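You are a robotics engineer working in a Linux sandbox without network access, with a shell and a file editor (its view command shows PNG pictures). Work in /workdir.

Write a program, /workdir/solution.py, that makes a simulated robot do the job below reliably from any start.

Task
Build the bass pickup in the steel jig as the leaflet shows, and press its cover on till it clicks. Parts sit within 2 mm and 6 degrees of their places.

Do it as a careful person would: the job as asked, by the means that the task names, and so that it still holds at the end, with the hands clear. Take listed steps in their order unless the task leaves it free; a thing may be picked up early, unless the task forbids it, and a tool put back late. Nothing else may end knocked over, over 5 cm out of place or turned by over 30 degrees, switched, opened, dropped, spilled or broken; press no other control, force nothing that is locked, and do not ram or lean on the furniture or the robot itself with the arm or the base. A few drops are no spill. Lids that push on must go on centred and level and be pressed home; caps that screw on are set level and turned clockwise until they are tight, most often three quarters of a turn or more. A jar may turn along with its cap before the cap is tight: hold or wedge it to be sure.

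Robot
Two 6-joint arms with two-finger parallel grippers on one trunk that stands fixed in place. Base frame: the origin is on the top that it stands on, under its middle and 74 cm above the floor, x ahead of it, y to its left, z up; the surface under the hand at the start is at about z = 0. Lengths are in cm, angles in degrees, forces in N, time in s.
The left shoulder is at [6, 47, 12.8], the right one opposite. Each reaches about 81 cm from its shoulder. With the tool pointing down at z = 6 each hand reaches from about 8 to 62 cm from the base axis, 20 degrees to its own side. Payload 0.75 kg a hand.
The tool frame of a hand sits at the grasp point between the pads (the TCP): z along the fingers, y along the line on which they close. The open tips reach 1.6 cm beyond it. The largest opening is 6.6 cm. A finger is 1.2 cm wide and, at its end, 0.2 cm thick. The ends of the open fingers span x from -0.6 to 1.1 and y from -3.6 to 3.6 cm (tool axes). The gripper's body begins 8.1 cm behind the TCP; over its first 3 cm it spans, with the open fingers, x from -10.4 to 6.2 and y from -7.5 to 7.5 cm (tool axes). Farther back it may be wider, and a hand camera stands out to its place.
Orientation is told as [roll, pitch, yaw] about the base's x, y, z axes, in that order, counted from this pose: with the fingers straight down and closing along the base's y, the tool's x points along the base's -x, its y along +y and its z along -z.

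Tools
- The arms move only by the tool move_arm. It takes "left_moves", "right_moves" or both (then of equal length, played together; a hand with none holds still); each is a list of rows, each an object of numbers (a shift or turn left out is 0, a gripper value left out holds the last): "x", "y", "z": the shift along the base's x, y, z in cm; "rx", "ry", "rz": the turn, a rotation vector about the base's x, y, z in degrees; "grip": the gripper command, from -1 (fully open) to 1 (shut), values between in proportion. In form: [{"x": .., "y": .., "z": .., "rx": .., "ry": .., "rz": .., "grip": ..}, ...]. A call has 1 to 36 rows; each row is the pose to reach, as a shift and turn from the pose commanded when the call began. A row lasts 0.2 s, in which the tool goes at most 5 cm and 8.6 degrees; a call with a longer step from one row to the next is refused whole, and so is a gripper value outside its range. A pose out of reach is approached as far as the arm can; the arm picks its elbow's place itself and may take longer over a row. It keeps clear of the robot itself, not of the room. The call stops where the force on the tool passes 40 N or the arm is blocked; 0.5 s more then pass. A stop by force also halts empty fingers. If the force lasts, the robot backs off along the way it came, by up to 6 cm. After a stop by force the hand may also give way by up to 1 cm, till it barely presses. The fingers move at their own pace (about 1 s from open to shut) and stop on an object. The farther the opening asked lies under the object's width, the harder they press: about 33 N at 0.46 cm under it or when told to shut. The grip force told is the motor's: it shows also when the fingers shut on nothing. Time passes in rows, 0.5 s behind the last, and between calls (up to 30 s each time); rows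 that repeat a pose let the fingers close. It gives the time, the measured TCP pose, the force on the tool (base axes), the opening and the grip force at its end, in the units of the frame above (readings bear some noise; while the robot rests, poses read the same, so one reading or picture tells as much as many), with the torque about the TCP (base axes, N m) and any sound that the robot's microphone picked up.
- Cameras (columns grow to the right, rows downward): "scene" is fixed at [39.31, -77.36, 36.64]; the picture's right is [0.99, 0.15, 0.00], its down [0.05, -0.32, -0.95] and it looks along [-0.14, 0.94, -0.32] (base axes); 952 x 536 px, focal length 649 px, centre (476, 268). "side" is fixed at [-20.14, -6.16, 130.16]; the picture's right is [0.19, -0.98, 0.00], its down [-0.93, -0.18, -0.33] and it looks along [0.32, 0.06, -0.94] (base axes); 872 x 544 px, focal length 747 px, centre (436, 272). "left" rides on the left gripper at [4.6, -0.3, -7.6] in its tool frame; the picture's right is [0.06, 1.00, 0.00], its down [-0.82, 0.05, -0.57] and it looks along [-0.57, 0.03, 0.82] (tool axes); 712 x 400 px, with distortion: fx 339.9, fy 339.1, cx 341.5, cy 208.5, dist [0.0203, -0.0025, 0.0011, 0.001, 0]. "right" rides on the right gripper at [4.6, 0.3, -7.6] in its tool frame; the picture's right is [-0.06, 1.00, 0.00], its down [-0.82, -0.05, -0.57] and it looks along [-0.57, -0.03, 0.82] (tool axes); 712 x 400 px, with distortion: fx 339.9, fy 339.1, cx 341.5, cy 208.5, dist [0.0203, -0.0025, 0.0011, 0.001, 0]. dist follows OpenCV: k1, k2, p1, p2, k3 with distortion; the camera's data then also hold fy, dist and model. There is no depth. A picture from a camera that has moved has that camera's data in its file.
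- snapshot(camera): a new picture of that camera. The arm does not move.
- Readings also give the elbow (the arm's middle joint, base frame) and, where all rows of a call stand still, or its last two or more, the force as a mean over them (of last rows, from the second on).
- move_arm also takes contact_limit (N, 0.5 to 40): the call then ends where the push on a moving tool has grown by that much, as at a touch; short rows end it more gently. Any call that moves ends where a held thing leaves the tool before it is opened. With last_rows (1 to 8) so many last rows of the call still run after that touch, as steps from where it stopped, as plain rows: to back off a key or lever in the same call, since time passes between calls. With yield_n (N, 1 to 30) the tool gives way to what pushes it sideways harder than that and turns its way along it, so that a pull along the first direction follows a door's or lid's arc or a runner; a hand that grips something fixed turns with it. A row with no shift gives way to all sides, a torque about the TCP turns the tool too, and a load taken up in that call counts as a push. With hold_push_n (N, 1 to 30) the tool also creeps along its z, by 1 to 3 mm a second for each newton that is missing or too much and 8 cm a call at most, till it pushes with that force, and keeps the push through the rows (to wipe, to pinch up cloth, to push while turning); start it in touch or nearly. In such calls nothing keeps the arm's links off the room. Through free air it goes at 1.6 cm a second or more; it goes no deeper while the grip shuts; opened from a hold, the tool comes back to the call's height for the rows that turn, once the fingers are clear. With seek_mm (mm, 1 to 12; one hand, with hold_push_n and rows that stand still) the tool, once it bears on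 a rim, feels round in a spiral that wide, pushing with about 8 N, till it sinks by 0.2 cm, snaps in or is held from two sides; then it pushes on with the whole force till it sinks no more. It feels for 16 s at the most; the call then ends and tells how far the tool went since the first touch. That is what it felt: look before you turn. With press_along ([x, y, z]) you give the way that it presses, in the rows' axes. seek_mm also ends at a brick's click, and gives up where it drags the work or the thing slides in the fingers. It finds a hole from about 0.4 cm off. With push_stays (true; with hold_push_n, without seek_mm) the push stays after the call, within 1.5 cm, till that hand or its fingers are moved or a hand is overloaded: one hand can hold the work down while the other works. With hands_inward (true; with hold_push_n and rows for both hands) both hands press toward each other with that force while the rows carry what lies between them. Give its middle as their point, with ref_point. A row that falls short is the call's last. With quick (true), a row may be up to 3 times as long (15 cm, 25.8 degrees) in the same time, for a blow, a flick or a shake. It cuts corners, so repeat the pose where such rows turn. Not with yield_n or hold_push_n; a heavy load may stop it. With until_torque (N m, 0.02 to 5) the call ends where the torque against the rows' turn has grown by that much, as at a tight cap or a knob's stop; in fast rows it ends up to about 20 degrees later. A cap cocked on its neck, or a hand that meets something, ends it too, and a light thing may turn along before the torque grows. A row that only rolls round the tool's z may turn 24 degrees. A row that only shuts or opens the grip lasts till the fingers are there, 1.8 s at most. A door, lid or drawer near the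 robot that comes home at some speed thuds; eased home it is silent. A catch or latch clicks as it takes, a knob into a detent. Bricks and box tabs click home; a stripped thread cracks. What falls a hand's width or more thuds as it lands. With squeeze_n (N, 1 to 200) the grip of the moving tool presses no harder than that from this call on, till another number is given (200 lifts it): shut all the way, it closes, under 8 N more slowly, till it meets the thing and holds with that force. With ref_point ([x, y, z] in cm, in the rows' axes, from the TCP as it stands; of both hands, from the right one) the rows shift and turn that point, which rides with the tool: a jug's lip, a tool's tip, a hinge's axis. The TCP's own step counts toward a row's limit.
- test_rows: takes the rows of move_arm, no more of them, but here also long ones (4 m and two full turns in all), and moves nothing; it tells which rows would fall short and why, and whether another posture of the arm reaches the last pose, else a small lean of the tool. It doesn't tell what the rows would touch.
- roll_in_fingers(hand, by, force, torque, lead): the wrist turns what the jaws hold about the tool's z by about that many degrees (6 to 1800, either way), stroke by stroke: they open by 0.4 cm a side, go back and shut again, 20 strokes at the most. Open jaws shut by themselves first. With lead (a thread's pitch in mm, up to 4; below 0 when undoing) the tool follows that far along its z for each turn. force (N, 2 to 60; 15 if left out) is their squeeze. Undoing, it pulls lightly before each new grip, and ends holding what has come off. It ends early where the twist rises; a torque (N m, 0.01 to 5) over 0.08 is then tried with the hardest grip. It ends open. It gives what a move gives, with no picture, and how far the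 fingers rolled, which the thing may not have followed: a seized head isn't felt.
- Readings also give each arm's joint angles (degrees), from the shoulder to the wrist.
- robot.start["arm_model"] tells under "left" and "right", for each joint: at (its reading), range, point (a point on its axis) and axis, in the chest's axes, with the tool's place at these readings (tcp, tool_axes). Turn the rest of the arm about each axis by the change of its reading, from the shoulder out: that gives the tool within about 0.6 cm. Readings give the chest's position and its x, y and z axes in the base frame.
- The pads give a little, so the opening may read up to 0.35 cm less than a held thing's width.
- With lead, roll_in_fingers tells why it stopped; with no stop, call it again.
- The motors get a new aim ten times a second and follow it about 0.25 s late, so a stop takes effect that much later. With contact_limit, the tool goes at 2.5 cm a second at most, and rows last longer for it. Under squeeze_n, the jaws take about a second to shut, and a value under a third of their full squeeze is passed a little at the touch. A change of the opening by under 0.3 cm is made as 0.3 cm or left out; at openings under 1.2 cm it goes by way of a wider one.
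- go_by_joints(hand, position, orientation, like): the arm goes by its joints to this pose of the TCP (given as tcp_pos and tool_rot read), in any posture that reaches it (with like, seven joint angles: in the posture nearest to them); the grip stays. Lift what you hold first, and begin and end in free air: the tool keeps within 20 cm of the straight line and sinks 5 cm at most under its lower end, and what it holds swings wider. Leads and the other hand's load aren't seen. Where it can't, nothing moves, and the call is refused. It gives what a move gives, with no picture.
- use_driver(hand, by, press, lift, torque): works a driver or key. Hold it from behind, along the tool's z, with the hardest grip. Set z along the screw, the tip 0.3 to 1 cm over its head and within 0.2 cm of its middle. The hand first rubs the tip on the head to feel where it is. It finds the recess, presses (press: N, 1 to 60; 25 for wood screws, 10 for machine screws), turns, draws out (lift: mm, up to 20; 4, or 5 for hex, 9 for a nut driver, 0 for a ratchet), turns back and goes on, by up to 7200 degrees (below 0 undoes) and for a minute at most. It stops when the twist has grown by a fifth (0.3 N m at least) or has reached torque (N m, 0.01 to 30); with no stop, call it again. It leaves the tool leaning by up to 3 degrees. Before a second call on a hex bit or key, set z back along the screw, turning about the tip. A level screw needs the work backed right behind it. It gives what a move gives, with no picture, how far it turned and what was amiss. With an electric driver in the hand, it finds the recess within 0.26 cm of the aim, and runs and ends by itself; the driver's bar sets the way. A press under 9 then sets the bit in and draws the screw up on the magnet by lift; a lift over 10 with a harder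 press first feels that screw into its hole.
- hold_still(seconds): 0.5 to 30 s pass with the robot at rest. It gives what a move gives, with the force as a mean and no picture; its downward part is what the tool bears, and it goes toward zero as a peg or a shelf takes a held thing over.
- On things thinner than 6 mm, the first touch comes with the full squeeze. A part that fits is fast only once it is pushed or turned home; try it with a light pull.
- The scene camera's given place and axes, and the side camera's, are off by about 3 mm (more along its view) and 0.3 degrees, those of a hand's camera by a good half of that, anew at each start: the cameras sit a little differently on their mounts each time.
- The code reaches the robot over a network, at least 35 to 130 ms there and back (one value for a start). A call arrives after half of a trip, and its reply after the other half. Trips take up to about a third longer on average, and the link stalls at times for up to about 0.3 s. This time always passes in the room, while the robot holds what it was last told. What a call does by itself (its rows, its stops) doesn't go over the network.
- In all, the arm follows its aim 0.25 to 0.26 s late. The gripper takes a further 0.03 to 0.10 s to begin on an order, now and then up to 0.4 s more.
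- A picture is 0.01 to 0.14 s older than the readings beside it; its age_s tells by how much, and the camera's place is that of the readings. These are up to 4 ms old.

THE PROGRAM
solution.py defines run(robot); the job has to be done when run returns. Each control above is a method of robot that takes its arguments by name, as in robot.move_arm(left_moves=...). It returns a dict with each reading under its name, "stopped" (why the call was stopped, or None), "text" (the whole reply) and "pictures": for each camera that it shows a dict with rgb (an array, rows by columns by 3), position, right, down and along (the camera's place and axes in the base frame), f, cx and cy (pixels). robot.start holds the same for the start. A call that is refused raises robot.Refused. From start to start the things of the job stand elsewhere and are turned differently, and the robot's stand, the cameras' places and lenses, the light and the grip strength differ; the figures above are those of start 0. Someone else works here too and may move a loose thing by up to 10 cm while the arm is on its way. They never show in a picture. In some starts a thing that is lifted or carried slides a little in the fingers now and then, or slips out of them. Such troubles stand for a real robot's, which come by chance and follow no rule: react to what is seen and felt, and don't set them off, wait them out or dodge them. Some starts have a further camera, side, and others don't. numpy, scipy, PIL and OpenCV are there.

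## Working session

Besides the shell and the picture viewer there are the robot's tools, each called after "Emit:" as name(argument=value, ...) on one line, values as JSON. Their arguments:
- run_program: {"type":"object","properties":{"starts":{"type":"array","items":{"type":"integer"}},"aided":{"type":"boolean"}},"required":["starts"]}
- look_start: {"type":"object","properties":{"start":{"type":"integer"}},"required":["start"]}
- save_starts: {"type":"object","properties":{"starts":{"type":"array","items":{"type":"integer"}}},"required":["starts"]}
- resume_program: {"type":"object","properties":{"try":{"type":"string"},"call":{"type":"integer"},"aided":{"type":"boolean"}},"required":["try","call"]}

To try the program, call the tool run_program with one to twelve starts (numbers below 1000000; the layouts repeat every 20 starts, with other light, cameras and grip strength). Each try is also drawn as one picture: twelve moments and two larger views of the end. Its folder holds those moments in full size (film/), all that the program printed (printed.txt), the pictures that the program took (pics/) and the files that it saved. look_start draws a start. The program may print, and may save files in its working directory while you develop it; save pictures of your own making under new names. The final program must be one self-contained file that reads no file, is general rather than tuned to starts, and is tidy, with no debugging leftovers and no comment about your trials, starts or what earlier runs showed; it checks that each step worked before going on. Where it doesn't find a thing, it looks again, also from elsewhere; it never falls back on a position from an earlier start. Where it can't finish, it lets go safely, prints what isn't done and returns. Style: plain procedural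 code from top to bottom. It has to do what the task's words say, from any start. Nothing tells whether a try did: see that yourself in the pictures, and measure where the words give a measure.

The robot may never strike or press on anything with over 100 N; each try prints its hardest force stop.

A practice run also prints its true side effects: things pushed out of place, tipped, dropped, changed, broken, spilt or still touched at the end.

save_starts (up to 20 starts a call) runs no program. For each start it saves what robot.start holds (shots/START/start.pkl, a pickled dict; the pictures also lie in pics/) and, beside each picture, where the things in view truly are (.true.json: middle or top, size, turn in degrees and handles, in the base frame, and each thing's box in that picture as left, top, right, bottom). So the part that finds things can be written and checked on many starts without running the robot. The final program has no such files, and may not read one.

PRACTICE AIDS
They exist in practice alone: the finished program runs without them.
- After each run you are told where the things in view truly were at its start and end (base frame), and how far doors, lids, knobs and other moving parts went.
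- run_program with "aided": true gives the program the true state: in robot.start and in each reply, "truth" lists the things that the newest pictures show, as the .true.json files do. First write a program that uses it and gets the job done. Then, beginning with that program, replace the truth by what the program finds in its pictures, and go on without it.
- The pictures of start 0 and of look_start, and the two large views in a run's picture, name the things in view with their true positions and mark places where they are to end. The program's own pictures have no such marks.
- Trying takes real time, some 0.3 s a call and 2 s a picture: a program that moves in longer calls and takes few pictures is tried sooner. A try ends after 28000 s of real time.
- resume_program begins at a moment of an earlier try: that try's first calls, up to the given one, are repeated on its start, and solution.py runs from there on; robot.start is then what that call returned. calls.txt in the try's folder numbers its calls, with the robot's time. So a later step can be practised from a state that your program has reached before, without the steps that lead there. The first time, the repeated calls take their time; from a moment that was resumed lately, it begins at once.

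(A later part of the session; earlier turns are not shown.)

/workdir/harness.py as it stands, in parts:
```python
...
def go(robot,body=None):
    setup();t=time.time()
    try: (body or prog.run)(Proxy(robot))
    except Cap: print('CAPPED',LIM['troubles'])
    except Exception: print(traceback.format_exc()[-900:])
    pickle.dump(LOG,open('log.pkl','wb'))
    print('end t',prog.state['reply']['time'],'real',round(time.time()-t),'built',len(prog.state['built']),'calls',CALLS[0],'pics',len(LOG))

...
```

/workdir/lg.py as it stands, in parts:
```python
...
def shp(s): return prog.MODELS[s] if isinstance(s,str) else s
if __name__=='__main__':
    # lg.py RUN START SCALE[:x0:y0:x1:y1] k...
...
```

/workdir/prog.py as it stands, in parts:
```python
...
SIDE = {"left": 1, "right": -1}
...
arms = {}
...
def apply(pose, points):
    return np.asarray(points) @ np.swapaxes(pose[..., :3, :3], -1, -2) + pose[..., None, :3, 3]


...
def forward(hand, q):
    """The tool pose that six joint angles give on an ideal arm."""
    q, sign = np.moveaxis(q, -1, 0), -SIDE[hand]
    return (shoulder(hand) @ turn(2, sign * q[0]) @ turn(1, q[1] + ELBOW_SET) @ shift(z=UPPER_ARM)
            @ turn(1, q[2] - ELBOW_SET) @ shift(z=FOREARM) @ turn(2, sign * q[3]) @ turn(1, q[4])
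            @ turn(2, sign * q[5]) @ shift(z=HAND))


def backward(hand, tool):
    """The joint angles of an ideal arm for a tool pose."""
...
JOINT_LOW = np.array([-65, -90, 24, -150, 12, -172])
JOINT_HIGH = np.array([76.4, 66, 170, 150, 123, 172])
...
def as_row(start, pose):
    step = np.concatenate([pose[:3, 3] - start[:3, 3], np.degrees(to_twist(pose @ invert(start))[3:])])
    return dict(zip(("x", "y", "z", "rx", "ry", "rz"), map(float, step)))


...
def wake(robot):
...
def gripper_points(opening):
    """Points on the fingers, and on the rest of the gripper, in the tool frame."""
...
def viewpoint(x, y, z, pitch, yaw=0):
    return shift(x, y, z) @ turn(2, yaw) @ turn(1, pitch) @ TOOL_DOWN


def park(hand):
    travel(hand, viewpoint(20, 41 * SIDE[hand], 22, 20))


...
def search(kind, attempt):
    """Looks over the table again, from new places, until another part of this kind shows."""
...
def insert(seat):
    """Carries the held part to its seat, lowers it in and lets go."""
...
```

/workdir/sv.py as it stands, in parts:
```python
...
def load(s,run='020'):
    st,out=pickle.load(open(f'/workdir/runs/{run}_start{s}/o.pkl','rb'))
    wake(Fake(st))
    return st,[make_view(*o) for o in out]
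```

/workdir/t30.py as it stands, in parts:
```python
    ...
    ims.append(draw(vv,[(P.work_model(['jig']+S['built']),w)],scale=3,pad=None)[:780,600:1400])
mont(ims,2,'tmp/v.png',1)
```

Emit:
run_program(starts=[13])

```text
start 13: the program ran to its end; ended at 2 s after 7 calls; force stops 0; side effects: none; picture: runs/029_start13/film.png
truly, at the start (base frame, cm): base plate middle [26.6, 28.1, 1.8], turned -88.0 degrees; ferrite bar middle [8.0, 27.3, 2.0], turned -88.0 degrees; wound coil middle [28.9, 36.9, 1.5], turned -157.0 degrees; ferrite bar middle [12.6, 27.5, 2.0], turned -88.0 degrees; wound coil middle [20.8, 27.8, 1.6], turned -88.0 degrees; pole piece middle [15.8, -21.9, 0.9], turned 131.0 degrees; pole piece middle [0.8, -20.3, 0.9], turned 49.0 degrees; pole piece middle [2.3, -16.7, 0.9], turned -101.0 degrees; pole piece middle [10.3, -25.1, 0.9], turned 7.0 degrees; pole piece middle [16.7, -14.4, 1.8], turned -115.0 degrees; pole piece middle [17.1, -17.8, 1.8], turned -83.0 degrees; pole piece middle [24.3, -20.0, 1.8], turned 42.0 degrees; pole piece middle [15.0, -4.2, 1.8], turned 118.0 degrees; pickup cover middle [24.7, -12.3, 2.1], turned -176.0 degrees; leaflet middle [42.8, 11.1, 13.3], turned -91.0 degrees; pole board middle [17.0, -12.5, 0.7], turned -90.0 degrees
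truly, at the end (base frame, cm): base plate middle [26.6, 28.1, 1.8], turned -88.0 degrees; ferrite bar middle [8.0, 27.3, 2.0], turned -88.0 degrees; wound coil middle [28.9, 36.9, 1.5], turned -157.0 degrees; ferrite bar middle [12.6, 27.5, 2.0], turned -88.0 degrees; wound coil middle [20.8, 27.8, 1.6], turned -88.0 degrees; pole piece middle [15.8, -21.9, 0.9], turned 131.0 degrees; pole piece middle [0.8, -20.3, 0.9], turned 49.0 degrees; pole piece middle [2.3, -16.7, 0.9], turned -101.0 degrees; pole piece middle [10.3, -25.1, 0.9], turned 7.0 degrees; pole piece middle [16.7, -14.4, 1.8], turned -115.0 degrees; pole piece middle [17.1, -17.8, 1.8], turned -83.0 degrees; pole piece middle [24.3, -20.0, 1.8], turned 42.0 degrees; pole piece middle [15.0, -4.2, 1.8], turned 118.0 degrees; pickup cover middle [24.7, -12.3, 2.1], turned -176.0 degrees; leaflet middle [42.8, 11.1, 13.3], turned -91.0 degrees; pole board middle [17.0, -12.5, 0.7], turned -90.0 degrees
{'stopped': None, 'text': "left hand would fall short: row 10, 11, 12 (row 10: the arm would meet the robot's body; short by 0.5 cm and 1.0 degrees; no clear posture reaches the last pose from here; it does with the tool turned by [3.0, 14.0, -4.0] degrees about the base axes)", 'left hand would fall short': "row 10, 11, 12 (row 10: the arm would meet the robot's body; short by 0.5 cm and 1.0 degrees; no clear posture reaches the last pose from here; it does with the tool turned by [3.0, 14.0, -4.0] degrees about the base axes)", 'pictures': {}} 0.22769784927368164
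left hand would fall short: row 10, 11, 12, 13, 14, 15 (row 10: the arm would meet the robot's body; short by 0.8 cm and 1.0 degrees; no clear posture reaches the last pose from here) 0.5544447898864746
right hand would fall short: row 1 (row 1: the arm would meet the robot's body; short by 18.3 cm and 0.0 degrees; no clear posture reaches the last pose from here) 0.7258267402648926
right hand would fall short: row 1 (row 1: the arm would meet the robot's body; short by 18.0 cm and 43.0 degrees; no clear posture reaches the last pose from here) 0.9406490325927734
right hand would fall short: row 1 (row 1: the arm would meet the robot's body; short by 3.6 cm and 3.0 degrees; no clear posture reaches the last pose from here; it does with the tool turned by [-9.0, 11.0, 5.0] degrees about the base axes) 1.0881080627441406
{'at': [37.82, -3.33, 0.0, 82.35, -0.01, 101.48, 37.76], 'range': [[-175.0, 175.0], [-104.0, 70.0], [0.0, 0.0], [2.0, 178.0], [-175.0, 175.0], [-105.0, 126.0], [-175.0, 175.0]], 'point': [[6.0, 47.0, -4.8], [6.0, 47.0, 0.0], [6.0, 47.0, 0.0], [9.32, 44.42, 30.3], [24.83, 32.39, 34.11], [32.58, 26.37, 36.01], [32.51, 26.42, 25.54]], 'axis': [[0.0, 0.0, -1.0], [0.6131, 0.79, 0.0], [0.0, 0.0, 0.0], [0.6131, 0.79, 0.0], [-0.7755, 0.6019, -0.1904], [0.6131, 0.79, 0.0003], [0.0067, -0.0055, 1.0]], 'slides': [False, False, False, False, False, False, False], 'tcp': [32.46, 26.48, 16.04], 'tool_axes': [[-1.0, 0.0001, 0.0059], [0.0002, 1.0, 0.0055], [-0.0059, 0.0055, -1.0]]}
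end t 1.7 real 2 built 0 calls 7 pics 0
```

```bash
cd /workdir; cat > solution.py <<'E'
import sys;sys.path.insert(0,'/workdir')
import harness,prog,numpy as np,time,pickle,re,os
from prog import *
def test(robot,hand,poses):
    start=forward(hand,arms[hand]['command'])
    return robot.test_rows(**{hand+'_moves':[as_row(start,p) for p in poses]})
def body(robot):
    wake(robot)
    mode=int(re.search(r'start(\d+)',os.getcwd()).group(1)) if 'start' in os.getcwd() else int(time.time()*1e6)%4
    seed=int(time.time()*1e6)%100000
    rng=np.random.default_rng(seed);out=[];t=time.time()
    for h in SIDE: park(h)
    while time.time()-t<330:
        hand='left' if rng.random()<0.5 else 'right'
        if rng.random()<0.5:
            r=rng.uniform(9,30);a=np.radians(rng.uniform(-20,110));x,y=6+r*np.cos(a),(47-r*np.sin(a))*SIDE[hand]
        else: x,y=rng.uniform(-3,20),rng.uniform(-14,30)*SIDE[hand]
        pitch,yaw=rng.uniform(-50,45),rng.uniform(-180,180)
        zs=np.arange(26,1.9,-1.0)
        P=np.array([viewpoint(x,y,z,pitch,yaw) for z in zs]);q=backward(hand,P)
        ok=np.all((q>JOINT_LOW)&(q<JOINT_HIGH),1)
        if not ok[-3:].all(): continue
        k=np.flatnonzero(~ok);k=k[-1]+1 if len(k) else 0
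        P,q=P[k:],q[k:]
        lead=forward(hand,np.linspace(arms[hand]['command'],q[0],9)[1:-1])
        try: r=test(robot,hand,list(lead)+list(P))
        except robot.Refused as e: continue
        out.append((hand,P,q,r['text']))
    pickle.dump(out,open('probe.pkl','wb'));print(len(out),sum('short' in o[3] for o in out))
def run(robot): harness.go(robot,body)
E
```

```text
(no output)
```

Emit:
run_program(starts=[13,6])

```text
start 13: the program ran to its end; ended at 188 s after 1414 calls; force stops 0; side effects: none; picture: runs/030_start13/film.png
truly, at the start (base frame, cm): base plate middle [26.6, 28.1, 1.8], turned -88.0 degrees; ferrite bar middle [8.0, 27.3, 2.0], turned -88.0 degrees; wound coil middle [28.9, 36.9, 1.5], turned -157.0 degrees; ferrite bar middle [12.6, 27.5, 2.0], turned -88.0 degrees; wound coil middle [20.8, 27.8, 1.6], turned -88.0 degrees; pole piece middle [15.8, -21.9, 0.9], turned 131.0 degrees; pole piece middle [0.8, -20.3, 0.9], turned 49.0 degrees; pole piece middle [2.3, -16.7, 0.9], turned -101.0 degrees; pole piece middle [10.3, -25.1, 0.9], turned 7.0 degrees; pole piece middle [16.7, -14.4, 1.8], turned -115.0 degrees; pole piece middle [17.1, -17.8, 1.8], turned -83.0 degrees; pole piece middle [24.3, -20.0, 1.8], turned 42.0 degrees; pole piece middle [15.0, -4.2, 1.8], turned 118.0 degrees; pickup cover middle [24.7, -12.3, 2.1], turned -176.0 degrees; leaflet middle [42.8, 11.1, 13.3], turned -91.0 degrees; pole board middle [17.0, -12.5, 0.7], turned -90.0 degrees
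truly, at the end (base frame, cm): base plate middle [26.6, 28.1, 1.8], turned -88.0 degrees; ferrite bar middle [8.0, 27.3, 2.0], turned -88.0 degrees; wound coil middle [28.9, 36.9, 1.5], turned -157.0 degrees; ferrite bar middle [12.6, 27.5, 2.0], turned -88.0 degrees; wound coil middle [20.8, 27.8, 1.6], turned -88.0 degrees; pole piece middle [15.8, -21.9, 0.9], turned 131.0 degrees; pole piece middle [0.8, -20.3, 0.9], turned 49.0 degrees; pole piece middle [2.3, -16.7, 0.9], turned -101.0 degrees; pole piece middle [10.3, -25.1, 0.9], turned 7.0 degrees; pole piece middle [16.7, -14.4, 1.8], turned -115.0 degrees; pole piece middle [17.1, -17.8, 1.8], turned -83.0 degrees; pole piece middle [24.3, -20.0, 1.8], turned 42.0 degrees; pole piece middle [15.0, -4.2, 1.8], turned 118.0 degrees; pickup cover middle [24.7, -12.3, 2.1], turned -176.0 degrees; coil board middle [17.8, 27.7, 0.8], turned -88.0 degrees; pole board middle [17.0, -12.5, 0.7], turned -90.0 degrees
1410 466
end t 8.7 real 331 built 0 calls 1414 pics 0

start 6: the program ran to its end; ended at 101 s after 1604 calls; force stops 0; side effects: none; picture: runs/030_start6/film.png
truly, at the start (base frame, cm): base plate middle [29.8, 26.3, 1.6], turned -157.0 degrees; ferrite bar middle [7.7, 16.7, 2.0], turned -89.0 degrees; wound coil middle [14.2, 26.4, 1.4], turned -111.0 degrees; ferrite bar middle [12.3, 16.7, 2.0], turned -89.0 degrees; wound coil middle [25.6, 15.7, 1.6], turned -153.0 degrees; pole piece middle [23.5, -14.2, 1.8], turned -178.0 degrees; pole piece middle [1.2, -30.5, 0.9], turned -130.0 degrees; pole piece middle [4.1, -34.4, 0.9], turned -47.0 degrees; pole piece middle [10.3, -34.0, 0.9], turned 85.0 degrees; pole piece middle [18.5, -14.3, 1.8], turned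 -152.0 degrees; pole piece middle [21.5, -29.7, 1.8], turned -86.0 degrees; pole piece middle [28.6, -17.0, 1.8], turned -84.0 degrees; pole piece middle [18.5, -31.2, 0.5], turned -175.0 degrees; pickup cover middle [23.2, -21.6, 2.1], turned -89.0 degrees; leaflet middle [42.5, -2.0, 13.3], turned -90.0 degrees; steel pickup jig middle [15.0, -2.0, 1.0], turned -90.0 degrees
truly, at the end (base frame, cm): base plate middle [29.8, 26.3, 1.6], turned -157.0 degrees; ferrite bar middle [7.7, 16.7, 2.0], turned -89.0 degrees; wound coil middle [14.2, 26.4, 1.4], turned -111.0 degrees; ferrite bar middle [12.3, 16.7, 2.0], turned -89.0 degrees; wound coil middle [25.6, 15.7, 1.6], turned -153.0 degrees; pole piece middle [23.5, -14.2, 1.8], turned -178.0 degrees; pole piece middle [1.2, -30.5, 0.9], turned -130.0 degrees; pole piece middle [4.1, -34.4, 0.9], turned -47.0 degrees; pole piece middle [10.3, -34.0, 0.9], turned 85.0 degrees; pole piece middle [18.5, -14.3, 1.8], turned -152.0 degrees; pole piece middle [21.5, -29.7, 1.8], turned -86.0 degrees; pole piece middle [28.6, -17.0, 1.8], turned -84.0 degrees; pole piece middle [18.5, -31.2, 0.5], turned -175.0 degrees; pickup cover middle [23.2, -21.6, 2.1], turned -89.0 degrees; pole board middle [17.2, -21.7, 0.7], turned -89.0 degrees; coil board middle [17.5, 16.9, 0.8], turned -89.0 degrees
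1600 579
end t 8.7 real 331 built 0 calls 1604 pics 0
```

```bash
cd /workdir; cat > t32.py <<'E'
import pickle,re,numpy as np,prog,collections
from prog import *
np.set_printoptions(suppress=True,precision=1,linewidth=200)
D=sum((pickle.load(open(f'runs/030_start{s}/probe.pkl','rb')) for s in (13,6)),[])
C=collections.Counter();rows=[]
for h,P,q,t in D:
    m=re.search(r'short: row ([\d, ]+) \(row \d+: ([^;]*);',t)
    bad=np.zeros(len(P)+7,bool)
    if m:
        C[m.group(2)]+=1;bad[[int(k)-1 for k in m.group(1).split(',')]]=True
    elif 'short' in t: C[t[:100]]+=1
    rows.append((h,P,q,bad[:7],bad[7:],t))
pickle.dump(rows,open('tmp/probe.pkl','wb'))
if __name__=='__main__':
    print(C)
    print(collections.Counter((r[3].any(),r[4][0],r[4][-1]) for r in rows))
    n=0
    for h,P,q,lb,b,t in rows:
        if not lb.any() and not b[0] and b.any() and n<40:
            k=b.argmax();n+=1;print(h,P[k,:3,3],P[k,:3,2].round(2),q[k],len(b)-k,b.sum(),t[t.index('(')+8:][:60])
E
python3 t32.py
```

```text
Counter({"the arm would meet the robot's body": 773, 'joint 6 at its end (1 is at the shoulder)': 257, 'joint 5, 6 at its end (1 is at the shoulder)': 8, 'joint 5 at its end (1 is at the shoulder)': 6, 'the arm is stretched': 1})
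Counter({(np.False_, np.False_, np.False_): 1965, (np.False_, np.False_, np.True_): 757, (np.False_, np.True_, np.True_): 158, (np.True_, np.True_, np.True_): 125, (np.False_, np.True_, np.False_): 5})
left [20.1 47.6  9. ] [-0.1  0.5 -0.9] [ 28.1 -21.5 145.4 -21.4  80.  -36.1] 8 8  the arm would meet the robot's body; short by 1.3 cm and 0.
right [ 21.2 -51.4   5. ] [-0.2 -0.2 -0.9] [ -0.4 -16.9 147.  -13.9  64.6 -34.9] 4 4  the arm would meet the robot's body; short by 0.4 cm and 0.
left [22.  46.2  4. ] [ 0.2  0.1 -1. ] [ 11.4 -36.5 161.2 -10.   43.6  36.4] 3 3  the arm would meet the robot's body; short by 1.1 cm and 0.
right [ 18.6 -42.5   9. ] [-0.1  0.4 -0.9] [-11.8 -32.5 150.4  21.2  75.7  52.1] 8 8  the arm would meet the robot's body; short by 1.2 cm and 0.
right [ 15.1 -42.8  11. ] [ 0.  -0.3 -0.9] [ 49.  -39.8 148.6 -11.9  85.  141. ] 10 10  the arm would meet the robot's body; short by 0.4 cm and 0.
left [18.9 44.7 10. ] [ 0.   0.4 -0.9] [ 38.6 -34.  148.6 -18.7  78.3 128.5] 9 9  the arm would meet the robot's body; short by 0.5 cm and 0.
right [ 22.4 -51.2   7. ] [ 0.1 -0.6 -0.8] [ 26.6 -21.1 152.6 -36.5  68.6 131.8] 6 6  the arm would meet the robot's body; short by 0.9 cm and 0.
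right [ 14.4 -41.6   9. ] [ 0.1  0.1 -1. ] [ 23.4 -58.5 157.8   4.9  72.9 -32.1] 8 8  the arm would meet the robot's body; short by 1.2 cm and 0.
right [ 14.  -40.5  10. ] [ 0.  -0.1 -1. ] [ 49.6 -47.1 152.   -5.4  77.9 119.1] 9 9  the arm would meet the robot's body; short by 0.7 cm and 0.
left [ 4.8 37.9 13. ] [-0.2 -0.1 -1. ] [ 73.7 -55.7 149.5  10.7  86.6 -92.7] 12 12  the arm would meet the robot's body; short by 0.5 cm and 0.
right [ 18.8 -45.8  10. ] [ 0.  -0.3 -1. ] [ 30.5 -38.9 150.  -16.2  76.1 -62.9] 9 9  the arm would meet the robot's body; short by 0.4 cm and 0.
left [20.1 50.2 10. ] [-0.2  0.4 -0.9] [ 13.4 -27.  144.9 -19.1  78.8 135.9] 9 9  the arm would meet the robot's body; short by 0.5 cm and 0.
right [ 18.  -47.9  10. ] [-0.  -0.2 -1. ] [ 10.2 -41.4 150.   -8.8  75.7 118. ] 9 9  the arm would meet the robot's body; short by 0.5 cm and 0.
right [ 12.  -39.7  10. ] [ 0.   0.1 -1. ] [ 40.7 -59.8 156.1   4.7  76.9 145.4] 9 9  the arm would meet the robot's body; short by 0.7 cm and 0.
right [ 14.9 -33.1   6. ] [ 0. -0. -1.] [  58.8  -28.6  150.9   -1.4   57.2 -113.4] 5 5  the arm would meet the robot's body; short by 0.6 cm and 0.
right [ 16.4 -42.5  10. ] [-0.2  0.6 -0.8] [ -25.9  -25.8  150.6   25.3   87.6 -146.9] 9 9  the arm would meet the robot's body; short by 0.6 cm and 0.
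right [ 15.2 -50.   14. ] [-0.1 -0.4 -0.9] [ 24.9 -45.9 147.  -19.2  93.9 -51.8] 13 13  the arm would meet the robot's body; short by 0.9 cm and 0.
right [ 27.5 -41.5   5. ] [ 0.5 -0.  -0.9] [  27.3  -30.4  160.8  -33.8   26.7 -122.8] 4 4  the arm would meet the robot's body; short by 0.6 cm and 0.
right [  2.3 -31.2   8. ] [-0.7  0.2 -0.7] [  48.6  -17.7  155.4   43.    76.6 -142.8] 7 7  the arm would meet the robot's body; short by 1.3 cm and 0.
left [19.7 46.3 10. ] [ 0.  0. -1.] [  4.9 -40.5 149.   -1.4  71.1  75.4] 9 9  the arm would meet the robot's body; short by 0.4 cm and 0.
right [ 18.2 -42.8   9. ] [-0.1  0.1 -1. ] [ 12.7 -37.  149.5   4.2  72.1  40.2] 8 8  the arm would meet the robot's body; short by 1.1 cm and 0.
right [ 20.1 -33.6   5. ] [-0.1  0.6 -0.8] [   4.5  -20.7  158.3   48.7   54.5 -124.1] 4 4  the arm would meet the robot's body; short by 1.3 cm and 0.
left [19.2 49.  10. ] [ 0.1  0.2 -1. ] [  7.7 -43.2 150.9 -11.4  71.4 -92.8] 9 9  the arm would meet the robot's body; short by 0.4 cm and 0.
left [ 3.1 29.   6. ] [-0.4 -0.3 -0.9] [  65.3  -28.7  157.5   38.6   54.9 -108.6] 5 5  the arm would meet the robot's body; short by 0.6 cm and 0.
right [ 11.8 -33.    6. ] [-0.5 -0.1 -0.8] [ 46.3  -9.6 142.2  16.5  75.5  23.6] 5 5  the arm would meet the robot's body; short by 0.7 cm and 0.
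left [15.4 47.7 13. ] [-0.1 -0.6 -0.8] [ -44.8  -29.6  145.    18.1   97.1 -152.2] 12 12  the arm would meet the robot's body; short by 0.4 cm and 0.
right [ 1.1 -8.6  6. ] [-0.7  0.1 -0.7] [  75.5   16.6  115.    52.7   64.2 -123.9] 5 5  the arm would meet the robot's body; short by 0.7 cm and 0.
right [ 18.7 -38.7   4. ] [-0.3  0.1 -0.9] [  19.6  -12.7  146.4   11.2   65.2 -156.8] 3 3  the arm would meet the robot's body; short by 0.4 cm and 0.
left [21.9 49.6  5. ] [ 0.2 -0.1 -1. ] [-18.8 -38.9 160.2  10.5  46.4 142.5] 4 4  the arm would meet the robot's body; short by 1.0 cm and 0.
right [ 18.7 -48.8   5. ] [-0.1 -0.  -1. ] [ -6.1 -29.6 154.1  -1.4  62.2 170.4] 4 4  the arm would meet the robot's body; short by 0.9 cm and 0.
left [12.4 39.1  9. ] [-0.2  0.2 -0.9] [ 48.7 -30.7 147.9   1.1  81.4   3. ] 8 8  the arm would meet the robot's body; short by 1.1 cm and 0.
right [ 18.5 -46.   10. ] [-0.  -0.1 -1. ] [  8.6 -42.  149.7  -2.6  73.6 -63. ] 9 9  the arm would meet the robot's body; short by 0.4 cm and 0.
right [ 19.4 -49.9   9. ] [ 0.2  0.5 -0.8] [-54.4 -28.1 151.2  28.   78.3  45.6] 8 8  the arm would meet the robot's body; short by 1.3 cm and 0.
left [20.8 42.2  7. ] [-0.1 -0.1 -1. ] [   6.5  -27.4  148.6    9.9   64.7 -126.1] 6 6  the arm would meet the robot's body; short by 0.9 cm and 0.
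right [ 18.4 -46.4  11. ] [ 0.3 -0.6 -0.8] [ 58.5 -36.  153.5 -30.9  86.6 -47.6] 10 10  the arm would meet the robot's body; short by 1.0 cm and 0.
right [ 25.5 -44.7   3. ] [ 0.5 -0.3 -0.8] [ 45.3 -20.9 165.5 -62.2  43.7 125.7] 2 2  the arm would meet the robot's body; short by 1.0 cm and 0.
left [ 4.9 33.8 10. ] [-0.3 -0.1 -0.9] [ 67.4 -41.4 151.4  18.5  74.2  73.7] 9 9  the arm would meet the robot's body; short by 0.6 cm and 0.
right [ 3.7 -4.7  9. ] [-0.6  0.2 -0.8] [ 76.1  15.1 106.2  44.3  62.7  73.1] 8 8  the arm would meet the robot's body; short by 0.9 cm and 0.
right [ 13.5 -30.4   6. ] [-0.4  0.5 -0.8] [  24.4  -18.6  154.4   42.2   63.6 -131.5] 5 5  the arm would meet the robot's body; short by 0.7 cm and 0.
left [18.3 37.4  7. ] [-0.1 -0.  -1. ] [  34.8  -30.2  149.7    2.8   62.2 -125.6] 6 6  the arm would meet the robot's body; short by 1.3 cm and 0.
```

```bash
cd /workdir; cat > t33.py <<'E'
import pickle,numpy as np,prog
from prog import *
from scipy.optimize import minimize,least_squares
np.set_printoptions(suppress=True,precision=2,linewidth=200)
R=pickle.load(open('tmp/probe.pkl','rb'))
X=[];Y=[];H=[];B=[]
for h,P,q,lb,b,t in R:
    if lb.any() or b[0] or ('short' in t and 'body' not in t): continue
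    k=b.argmax() if b.any() else len(b)
    for i in range(max(k-3,0),min(k+1,len(b))): X.append(P[i]);Y.append(i==k);H.append(h)
X=np.array(X);Y=np.array(Y);S=np.array([SIDE[h] for h in H])
Q=np.array([backward(h,x) for h,x in zip(H,X)])
pickle.dump((X,Y,S,Q),open('tmp/probe2.pkl','wb'))
foot=np.c_[np.full(len(S),6),47*S]
own=np.linalg.norm(X[:,:2,3]-foot,axis=1)<np.linalg.norm(X[:,:2,3],axis=1)
print(len(Y),Y.sum(),(own&Y).sum(),(~own&Y).sum())
import cv2
def scat(ax,ay,y,name,lim):
    im=np.full((500,500,3),255,np.uint8)
    for c in (0,1):
      for a,b in zip(ax[y==c],ay[y==c]): cv2.circle(im,(int((a-lim[0])/(lim[1]-lim[0])*500),500-int((b-lim[2])/(lim[3]-lim[2])*500)),2,(0,0,255) if c else (0,160,0),-1)
    cv2.putText(im,name+str(lim),(5,15),0,0.5,(0,0,0));return im
ims=[]
for back in (0,5,10):
    p=X[:,:3,3]-back*X[:,:3,2]
    ims.append(scat(np.linalg.norm(p[own,:2]-foot[own],axis=1),p[own,2],Y[own],'foot %d'%back,(0,30,0,30)))
for back in (0,5,10):
    p=X[:,:3,3]-back*X[:,:3,2]
    ims.append(scat(np.linalg.norm(p[~own,:2],axis=1),p[~own,2],Y[~own],'mast %d'%back,(0,30,0,30)))
cv2.imwrite('tmp/v.png',np.vstack([np.hstack(ims[:3]),np.hstack(ims[3:])]))
E
python3 t33.py
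```

```text
8923 757 749 8
```

View /workdir/tmp/v.png

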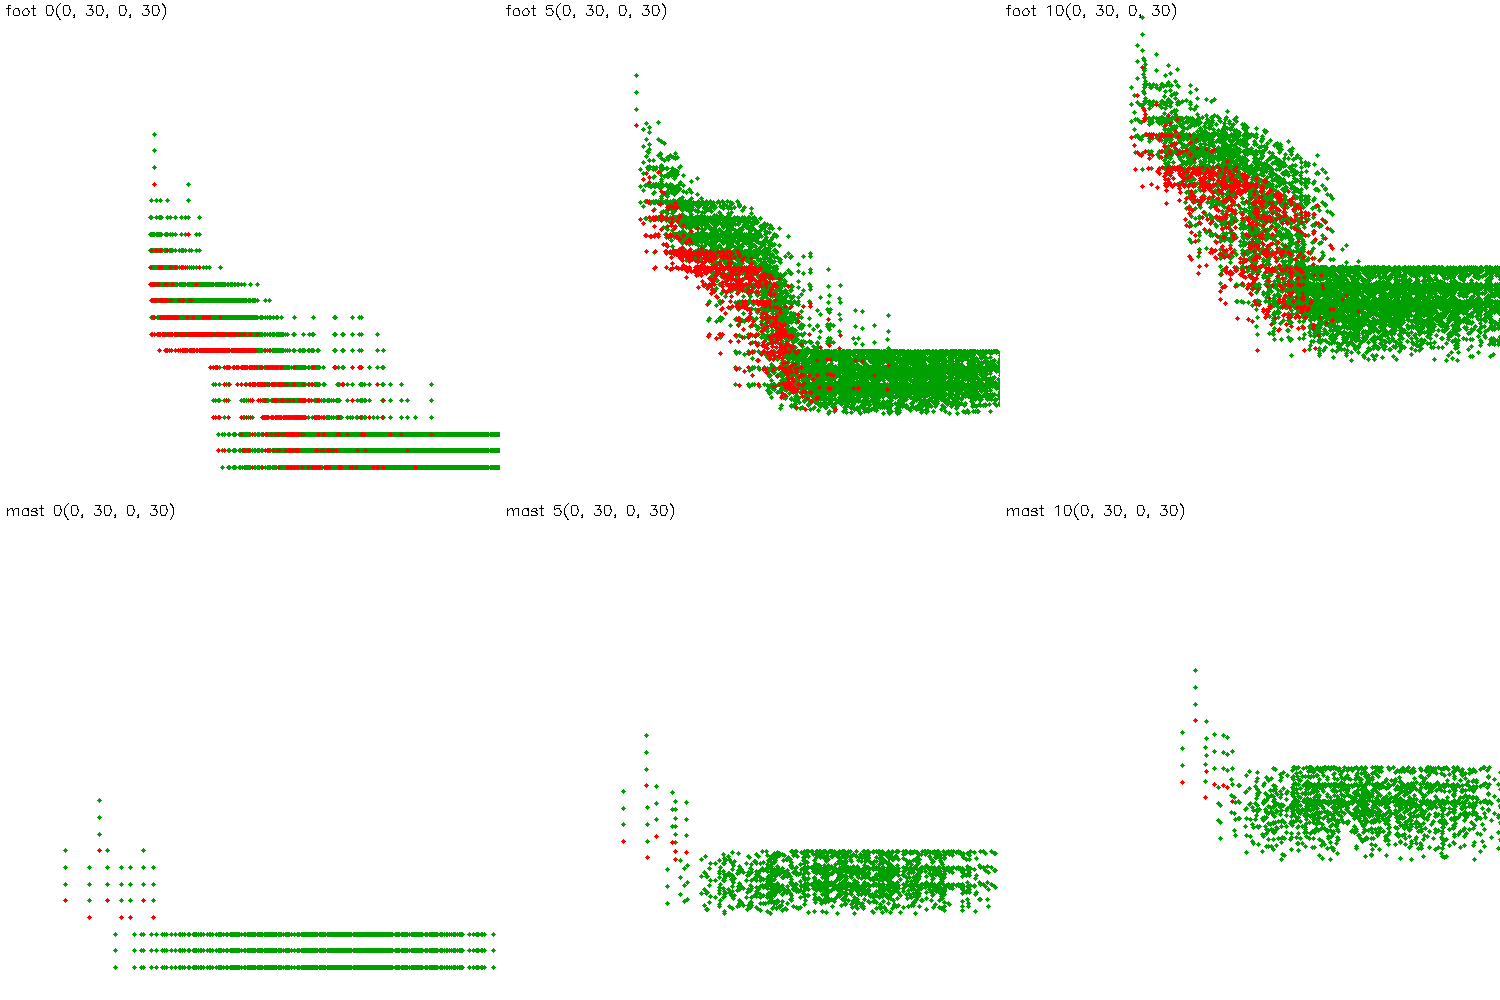

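```bash
cd /workdir; cat > t34.py <<'E'
import pickle,numpy as np,prog
from prog import *
from scipy.optimize import minimize
np.set_printoptions(suppress=True,precision=2,linewidth=200)
X,Y,S,Q=pickle.load(open('tmp/probe2.pkl','rb'))
foot=np.c_[np.full(len(S),6),47*S]
own=np.linalg.norm(X[:,:2,3]-foot,axis=1)<28
X,Y,S,Q=X[own],Y[own],S[own],Q[own]
def rel(P): return (P-np.c_[np.full(len(S),6),47*S,0*S][:,None])*np.c_[S*0+1,S,S*0+1][:,None]
def dbox(p,lo,hi):
    d=np.maximum(lo-p,p-hi);return np.linalg.norm(np.maximum(d,0),axis=-1)+np.minimum(d.max(-1),0)
def dcyl(p,r,top):
    d=np.stack([np.hypot(p[...,0],p[...,1])-r,p[...,2]-top],-1);return np.linalg.norm(np.maximum(d,0),axis=-1)+np.minimum(d.max(-1),0)
def loss(c): return np.mean(np.log1p(np.exp(np.where(Y,c,-c)/0.25)))
def report(name,f,x0):
    r=minimize(lambda x:loss(f(x)),x0,method='Powell',options=dict(maxiter=6,xtol=0.02));c=f(r.x)
    print(name,r.x,'loss %.3f'%r.fun,'bad clear pct',np.percentile(c[Y],[50,90,99,100]),'good',np.percentile(c[~Y],[0,1,5]));return r.x,c
for op in (6.6,0):
    G=rel(apply(X,np.vstack(gripper_points(op))))
    report('pts cyl %s'%op,lambda x:dcyl(G,x[0],x[1]).min(1)-x[2],[7,8,2])
    report('pts box %s'%op,lambda x:dbox(G,np.array([-30,-x[0],-9]),np.array([x[1],x[0],x[2]])).min(1)-x[3],[7,7,8,2])
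def caps(x):
    G=rel(apply(X,[[0,0,z] for z in (1,-2,-5,-8,-11,-14)]))
    return (dbox(G,np.array([-30,-x[0],-9]),np.array([x[1],x[0],x[2]]))-x[3:9]).min(1)
report('axis',caps,[7,7,8,4,6,8,8,8,6])
E
python3 t34.py
```

```text
pts cyl 6.6 [10.6   8.61  0.05] loss 0.250 bad clear pct [-0.17  0.98  3.93  8.62] good [-1.66 -0.42  0.14]
pts box 6.6 [5.43 7.14 6.04 3.31] loss 0.309 bad clear pct [-0.04  1.2   3.44  7.95] good [-2.33 -0.88  0.06]
pts cyl 0 [13.15 10.04 -1.22] loss 0.407 bad clear pct [0.15 1.63 3.78 8.46] good [-2.15 -0.92 -0.12]
pts box 0 [ 7.91 10.4   7.02  1.59] loss 0.532 bad clear pct [0.34 2.05 4.   8.66] good [-3.43 -1.37 -0.24]
axis [5.41 6.65 7.73 2.51 4.31 8.75 9.41 5.55 4.51] loss 0.433 bad clear pct [0.14 1.73 3.38 6.05] good [-3.54 -1.25 -0.12]
```

```bash
cd /workdir; cat >> t34.py <<'E'
G=rel(apply(X,np.vstack(gripper_points(6.6))));d=dcyl(G,10.6,8.6);c=d.min(1);pts=np.vstack(gripper_points(6.6))
for i in np.argsort(-c*Y)[:45]: print('%.1f'%c[i],S[i],rel(X[:,None,:3,3])[i,0],X[i,:3,2],Q[i].round(0),pts[d[i].argmin()],G[i,d[i].argmin()])
print()
for i in np.argsort(c+99*Y)[:12]: print('%.1f'%c[i],S[i],rel(X[:,None,:3,3])[i,0],X[i,:3,2],Q[i].round(0),pts[d[i].argmin()],G[i,d[i].argmin()])
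E
sed -i 's/^for op in (6.6,0):/for op in ():/; s/^report(.axis.*//' t34.py; python3 t34.py
```

```text
8.7 -1 [ 6.44 -6.64 19.  ] [-0.21  0.68 -0.7 ] [ -33.  -45.  145.   30.  115. -136.] [0.84 3.3  1.6 ] [ 3.13 -6.19 17.28]
6.1 -1 [  2.75 -11.    16.  ] [-0.39  0.54 -0.74] [  1. -49. 151.  34. 103.  56.] [-0.12 -3.3   1.6 ] [-0.5  -9.87 14.73]
5.0 -1 [ 9.36  0.54 15.  ] [ 0.19 -0.48 -0.86] [ 58. -50. 149. -25. 100. -53.] [-0.12  3.3   1.6 ] [ 6.54  2.4  13.56]
4.9 1 [ 8.97 -1.61 15.  ] [ 0.17  0.44 -0.88] [ 62. -47. 147. -21.  99. -49.] [-0.12 -3.3   1.6 ] [ 6.14  0.21 13.53]
4.6 1 [ 1.68 -9.92 15.  ] [-0.44 -0.37 -0.82] [  13.  -49.  150.   28.  100. -127.] [ 0.84 -3.3   1.6 ] [-0.62 -7.54 13.21]
4.6 -1 [ 9.32 -2.34 15.  ] [ 0.26 -0.24 -0.93] [ 60. -56. 148. -20.  93. 103.] [ 0.84 -3.3   1.6 ] [ 6.89 -0.1  13.21]
4.1 1 [10.95 -2.05 14.  ] [ 0.37  0.56 -0.74] [ 75. -39. 151. -31.  98. -44.] [-0.12 -3.3   1.6 ] [ 8.74  0.6  12.74]
4.1 1 [10.04 -1.84 14.  ] [ 0.15  0.62 -0.77] [ 64. -34. 147. -24.  99. -36.] [-0.12 -3.3   1.6 ] [ 7.04 -0.18 12.69]
3.9 -1 [ 9.22  2.95 14.  ] [-0.09 -0.4  -0.91] [ 25. -46. 147. -19.  94. -52.] [-0.12  3.3   1.6 ] [ 5.88  2.8  12.49]
3.7 -1 [ 8.76  2.1  14.  ] [-0.34 -0.62 -0.71] [ 33. -26. 144. -20. 102. 155.] [ 0.84 -3.3   1.6 ] [ 5.62  0.95 12.27]
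3.7 1 [10.55  0.13 14.  ] [ 0.09  0.69 -0.72] [ 57. -32. 148. -27. 100. 144.] [0.84 3.3  1.6 ] [ 7.34  1.05 12.27]
3.7 -1 [  8.84 -12.7   10.  ] [ 0.15  0.31 -0.94] [ 48. -54. 156.   7.  58. 161.] [-1.39 -3.3  -1.4 ] [  5.09 -12.51  10.83]
3.7 -1 [11.96 -0.44 14.  ] [ 0.41 -0.55 -0.73] [ 72. -43. 153. -34.  97. 129.] [ 0.84 -3.3   1.6 ] [ 9.6   1.91 12.26]
3.6 -1 [ 9.13 -5.98 14.  ] [-0.14  0.65 -0.74] [ -30.  -38.  150.   30.   98. -137.] [0.84 3.3  1.6 ] [ 5.81 -5.7  12.25]
3.6 -1 [ 9.59  0.15 14.  ] [-0.01 -0.46 -0.89] [ 42. -42. 146. -19.  95. 135.] [ 0.84 -3.3   1.6 ] [ 6.29  0.04 12.19]
3.0 1 [ 6.9  -7.13 13.  ] [-0.31 -0.46 -0.83] [ -9. -41. 150.  24.  95.  44.] [-0.12  3.3   1.6 ] [ 3.72 -5.96 11.6 ]
3.0 1 [ 12.18 -10.26   9.  ] [ 0.24 -0.31 -0.92] [ 28. -53. 159.  12.  53. 150.] [-2.01  3.3  -2.9 ] [ 7.74 -9.87 10.87]
2.9 -1 [ 8.27 -4.23 13.  ] [-0.14  0.44 -0.89] [-22. -45. 150.  21.  94.  48.] [-0.12 -3.3   1.6 ] [ 4.94 -3.81 11.52]
2.9 1 [-2.92 -8.68 13.  ] [-0.36  0.27 -0.89] [ 74. -38. 146.  15.  94.  34.] [-0.12  3.3   1.6 ] [-1.38 -5.7  11.51]
2.9 -1 [ 14.58 -10.02   8.  ] [ 0.32  0.31 -0.9 ] [ 25. -49. 161.  12.  44. 153.] [-10.5  -4.   -9.1] [ 2.18 -3.47 11.51]
2.9 1 [ 8.74 -4.89 13.  ] [ 0.22  0.34 -0.92] [ 69. -45. 148. -19.  91. -52.] [-0.12 -3.3   1.6 ] [ 6.27 -2.64 11.48]
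2.8 -1 [ 9.48 -0.22 13.  ] [ 0.01 -0.3  -0.96] [ 33. -48. 148. -15.  89. -57.] [-0.12  3.3   1.6 ] [ 6.19  0.21 11.43]
2.8 1 [ 9.21  0.41 13.  ] [-0.06 -0.25 -0.97] [-28. -47. 147.  11.  90.  48.] [-0.12  3.3   1.6 ] [ 5.93  0.88 11.42]
2.7 1 [ 4.27 -7.94 13.  ] [-0.05 -0.07 -1.  ] [ 52. -56. 149.   5.  86. -74.] [ 0.84 -3.3   1.6 ] [ 1.98 -5.46 11.34]
2.7 1 [ 9.45 -4.25 13.  ] [ 0.12  0.73 -0.67] [ 69. -21. 144. -22.  99. 155.] [0.84 3.3  1.6 ] [ 6.29 -3.13 11.3 ]
2.7 1 [-1.21 -9.13 13.  ] [-0.18 -0.05 -0.98] [ 74. -56. 150.  11.  87. -93.] [ 0.84 -3.3   1.6 ] [-1.51 -5.8  11.27]
2.6 1 [ 9.43  0.68 13.  ] [-0.15 -0.58 -0.8 ] [ -45.  -30.  145.   18.   97. -152.] [ 0.84 -3.3   1.6 ] [ 6.16  1.22 11.22]
2.6 1 [11.76 -0.91 13.  ] [ 0.3   0.49 -0.82] [ 62. -43. 152. -30.  91. 125.] [0.84 3.3  1.6 ] [ 9.05  0.99 11.21]
2.5 -1 [16.89 -0.93  8.  ] [ 0.39  0.15 -0.91] [-13. -49. 160.  18.  49. 136.] [-2.5  -4.33 -4.  ] [11.63 -3.53 10.57]
2.3 1 [  3.91 -18.42   8.  ] [ 0.04 -0.48 -0.88] [ 71. -48. 161.  10.  39. 160.] [-10.5  -4.   -9.1] [ 6.63 -4.52 10.94]
2.3 1 [13.1   3.24 10.  ] [ 0.23  0.1  -0.97] [  -8.  -54.  155.   -4.   65. -162.] [-0.96 -3.3  -0.4 ] [10.81  5.83 10.14]
2.0 -1 [  3.95 -10.18  12.  ] [-0.44  0.41 -0.8 ] [  9. -40. 153.  28.  92.  46.] [-0.12 -3.3   1.6 ] [ 1.08 -8.35 10.65]
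2.0 1 [ 0.29 -9.65 12.  ] [-0.45  0.31 -0.84] [ 60. -27. 144.  13.  94.  22.] [-0.12  3.3   1.6 ] [ 1.54 -6.5  10.59]
1.9 1 [11.2   2.49 12.  ] [ 0.14  0.46 -0.88] [ 39. -48. 153. -27.  87. -64.] [-0.12 -3.3   1.6 ] [ 8.25  4.11 10.54]
1.9 1 [-2.64 -9.18 12.  ] [-0.41  0.17 -0.9 ] [ 66. -40. 149.  18.  91.  41.] [-0.12  3.3   1.6 ] [-1.93 -5.9  10.51]
1.9 1 [10.34 -3.07 12.  ] [ 0.22  0.38 -0.9 ] [ 61. -44. 151. -22.  88. -55.] [-0.12 -3.3   1.6 ] [ 7.75 -0.93 10.51]
1.9 -1 [10.06 -1.71 12.  ] [ 0.16  0.41 -0.9 ] [-43. -52. 154.  24.  89.  66.] [-0.12 -3.3   1.6 ] [ 7.22 -3.49 10.51]
1.9 -1 [-1.66 -9.58 12.  ] [-0.41 -0.14 -0.9 ] [ 62. -39. 148.  17.  90.  41.] [-0.12 -3.3   1.6 ] [-1.18 -6.26 10.5 ]
1.9 -1 [ 1.75 -9.72 12.  ] [-0.39 -0.13 -0.91] [ 52. -35. 146.  13.  90.  31.] [-0.12 -3.3   1.6 ] [ 2.29 -6.42 10.49]
1.9 1 [ 3.89 -8.56 12.  ] [-0.2  -0.3  -0.93] [ 18. -56. 153.  20.  89.  72.] [-0.12  3.3   1.6 ] [ 0.89 -7.12 10.46]
1.9 -1 [  3.73 -17.96   5.  ] [ 0.02  0.3  -0.95] [ 75. -36. 159.   5.  39. 166.] [-10.5  -4.   -9.1] [-1.3  -5.55 10.45]
1.8 1 [ 1.8  -9.84 12.  ] [-0.3   0.06 -0.95] [ 55. -42. 147.  12.  87.  42.] [-0.12  3.3   1.6 ] [ 2.06 -6.53 10.44]
1.8 1 [ 9.85  0.98 12.  ] [ 0.04 -0.17 -0.99] [-25. -51. 150.  10.  83.  77.] [-0.12  3.3   1.6 ] [ 6.67  0.08 10.4 ]
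1.8 1 [ 9.99 -1.35 12.  ] [-0.07 -0.14 -0.99] [ -7. -47. 148.   8.  84.  55.] [-0.12  3.3   1.6 ] [ 6.98  0.02 10.4 ]
1.8 1 [ 9.69 -0.6  12.  ] [ 0.  0. -1.] [  4. -52. 150.  -0.  82. -94.] [-0.12 -3.3   1.6 ] [ 6.4  -0.31 10.4 ]

-1.6 1 [  6.94 -18.14   4.  ] [-0.41 -0.56 -0.72] [ 25. -12. 158.  53.  58.  40.] [-4.3  7.5 -8.1] [ 6.   -6.69  6.91]
-1.4 1 [  3.86 -19.61   2.  ] [-0.29 -0.42 -0.86] [ 50. -17. 160.  50.  40.  65.] [-4.3  7.5 -8.1] [ 2.09 -8.93  6.81]
-1.2 1 [19.76  5.2   3.  ] [ 0.49 -0.26 -0.83] [-47. -19. 161.  54.  42.  63.] [-4.3  7.5 -8.1] [9.08 2.39 7.3 ]
-1.1 -1 [ -0.65 -19.39   4.  ] [-0.29  0.53 -0.8 ] [  59.  -32.  168.   58.   38. -105.] [ 6.2  2.5 -8.7] [ 2.1  -9.25  7.17]
-1.0 -1 [  0.96 -19.27   4.  ] [-0.43  0.42 -0.8 ] [ 49. -20. 160.  51.  51.  56.] [-7.  -5.  -8.6] [ 5.11 -8.16  6.67]
-0.9 -1 [  0.96 -19.27   5.  ] [-0.43  0.42 -0.8 ] [ 49. -23. 160.  49.  53.  60.] [-7.  -5.  -8.6] [ 5.11 -8.16  7.67]
-0.9 1 [19.79 -9.75  2.  ] [ 0.18 -0.3  -0.94] [ 13. -17. 156.  30.  30. 109.] [-10.5   4.   -9.1] [ 9.67 -0.61  6.8 ]
-0.9 1 [  5.01 -18.08   8.  ] [-0.33 -0.58 -0.74] [ 29. -30. 159.  49.  63.  61.] [-10.5   4.   -9.1] [ 8.4  -4.03  7.72]
-0.8 1 [ 13.83 -18.3    6.  ] [ 0.17 -0.53 -0.83] [ 37. -31. 160.  42.  29. 111.] [-10.5   2.   -9.1] [ 7.75 -5.77  7.79]
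-0.8 -1 [  1.93 -18.88   4.  ] [-0.41  0.41 -0.82] [ 47. -21. 160.  48.  51.  58.] [-7.  -5.  -8.6] [ 5.93 -7.8   7.03]
-0.8 1 [19.79 -9.75  3.  ] [ 0.18 -0.3  -0.94] [ 13. -20. 155.  28.  33. 112.] [-10.5   4.   -9.1] [ 9.67 -0.61  7.8 ]
-0.8 1 [ 11.18 -17.95   7.  ] [ 0.03 -0.61 -0.79] [ 29. -34. 161.  50.  43.  87.] [-10.5   2.   -9.1] [ 8.48 -4.2   7.81]
```

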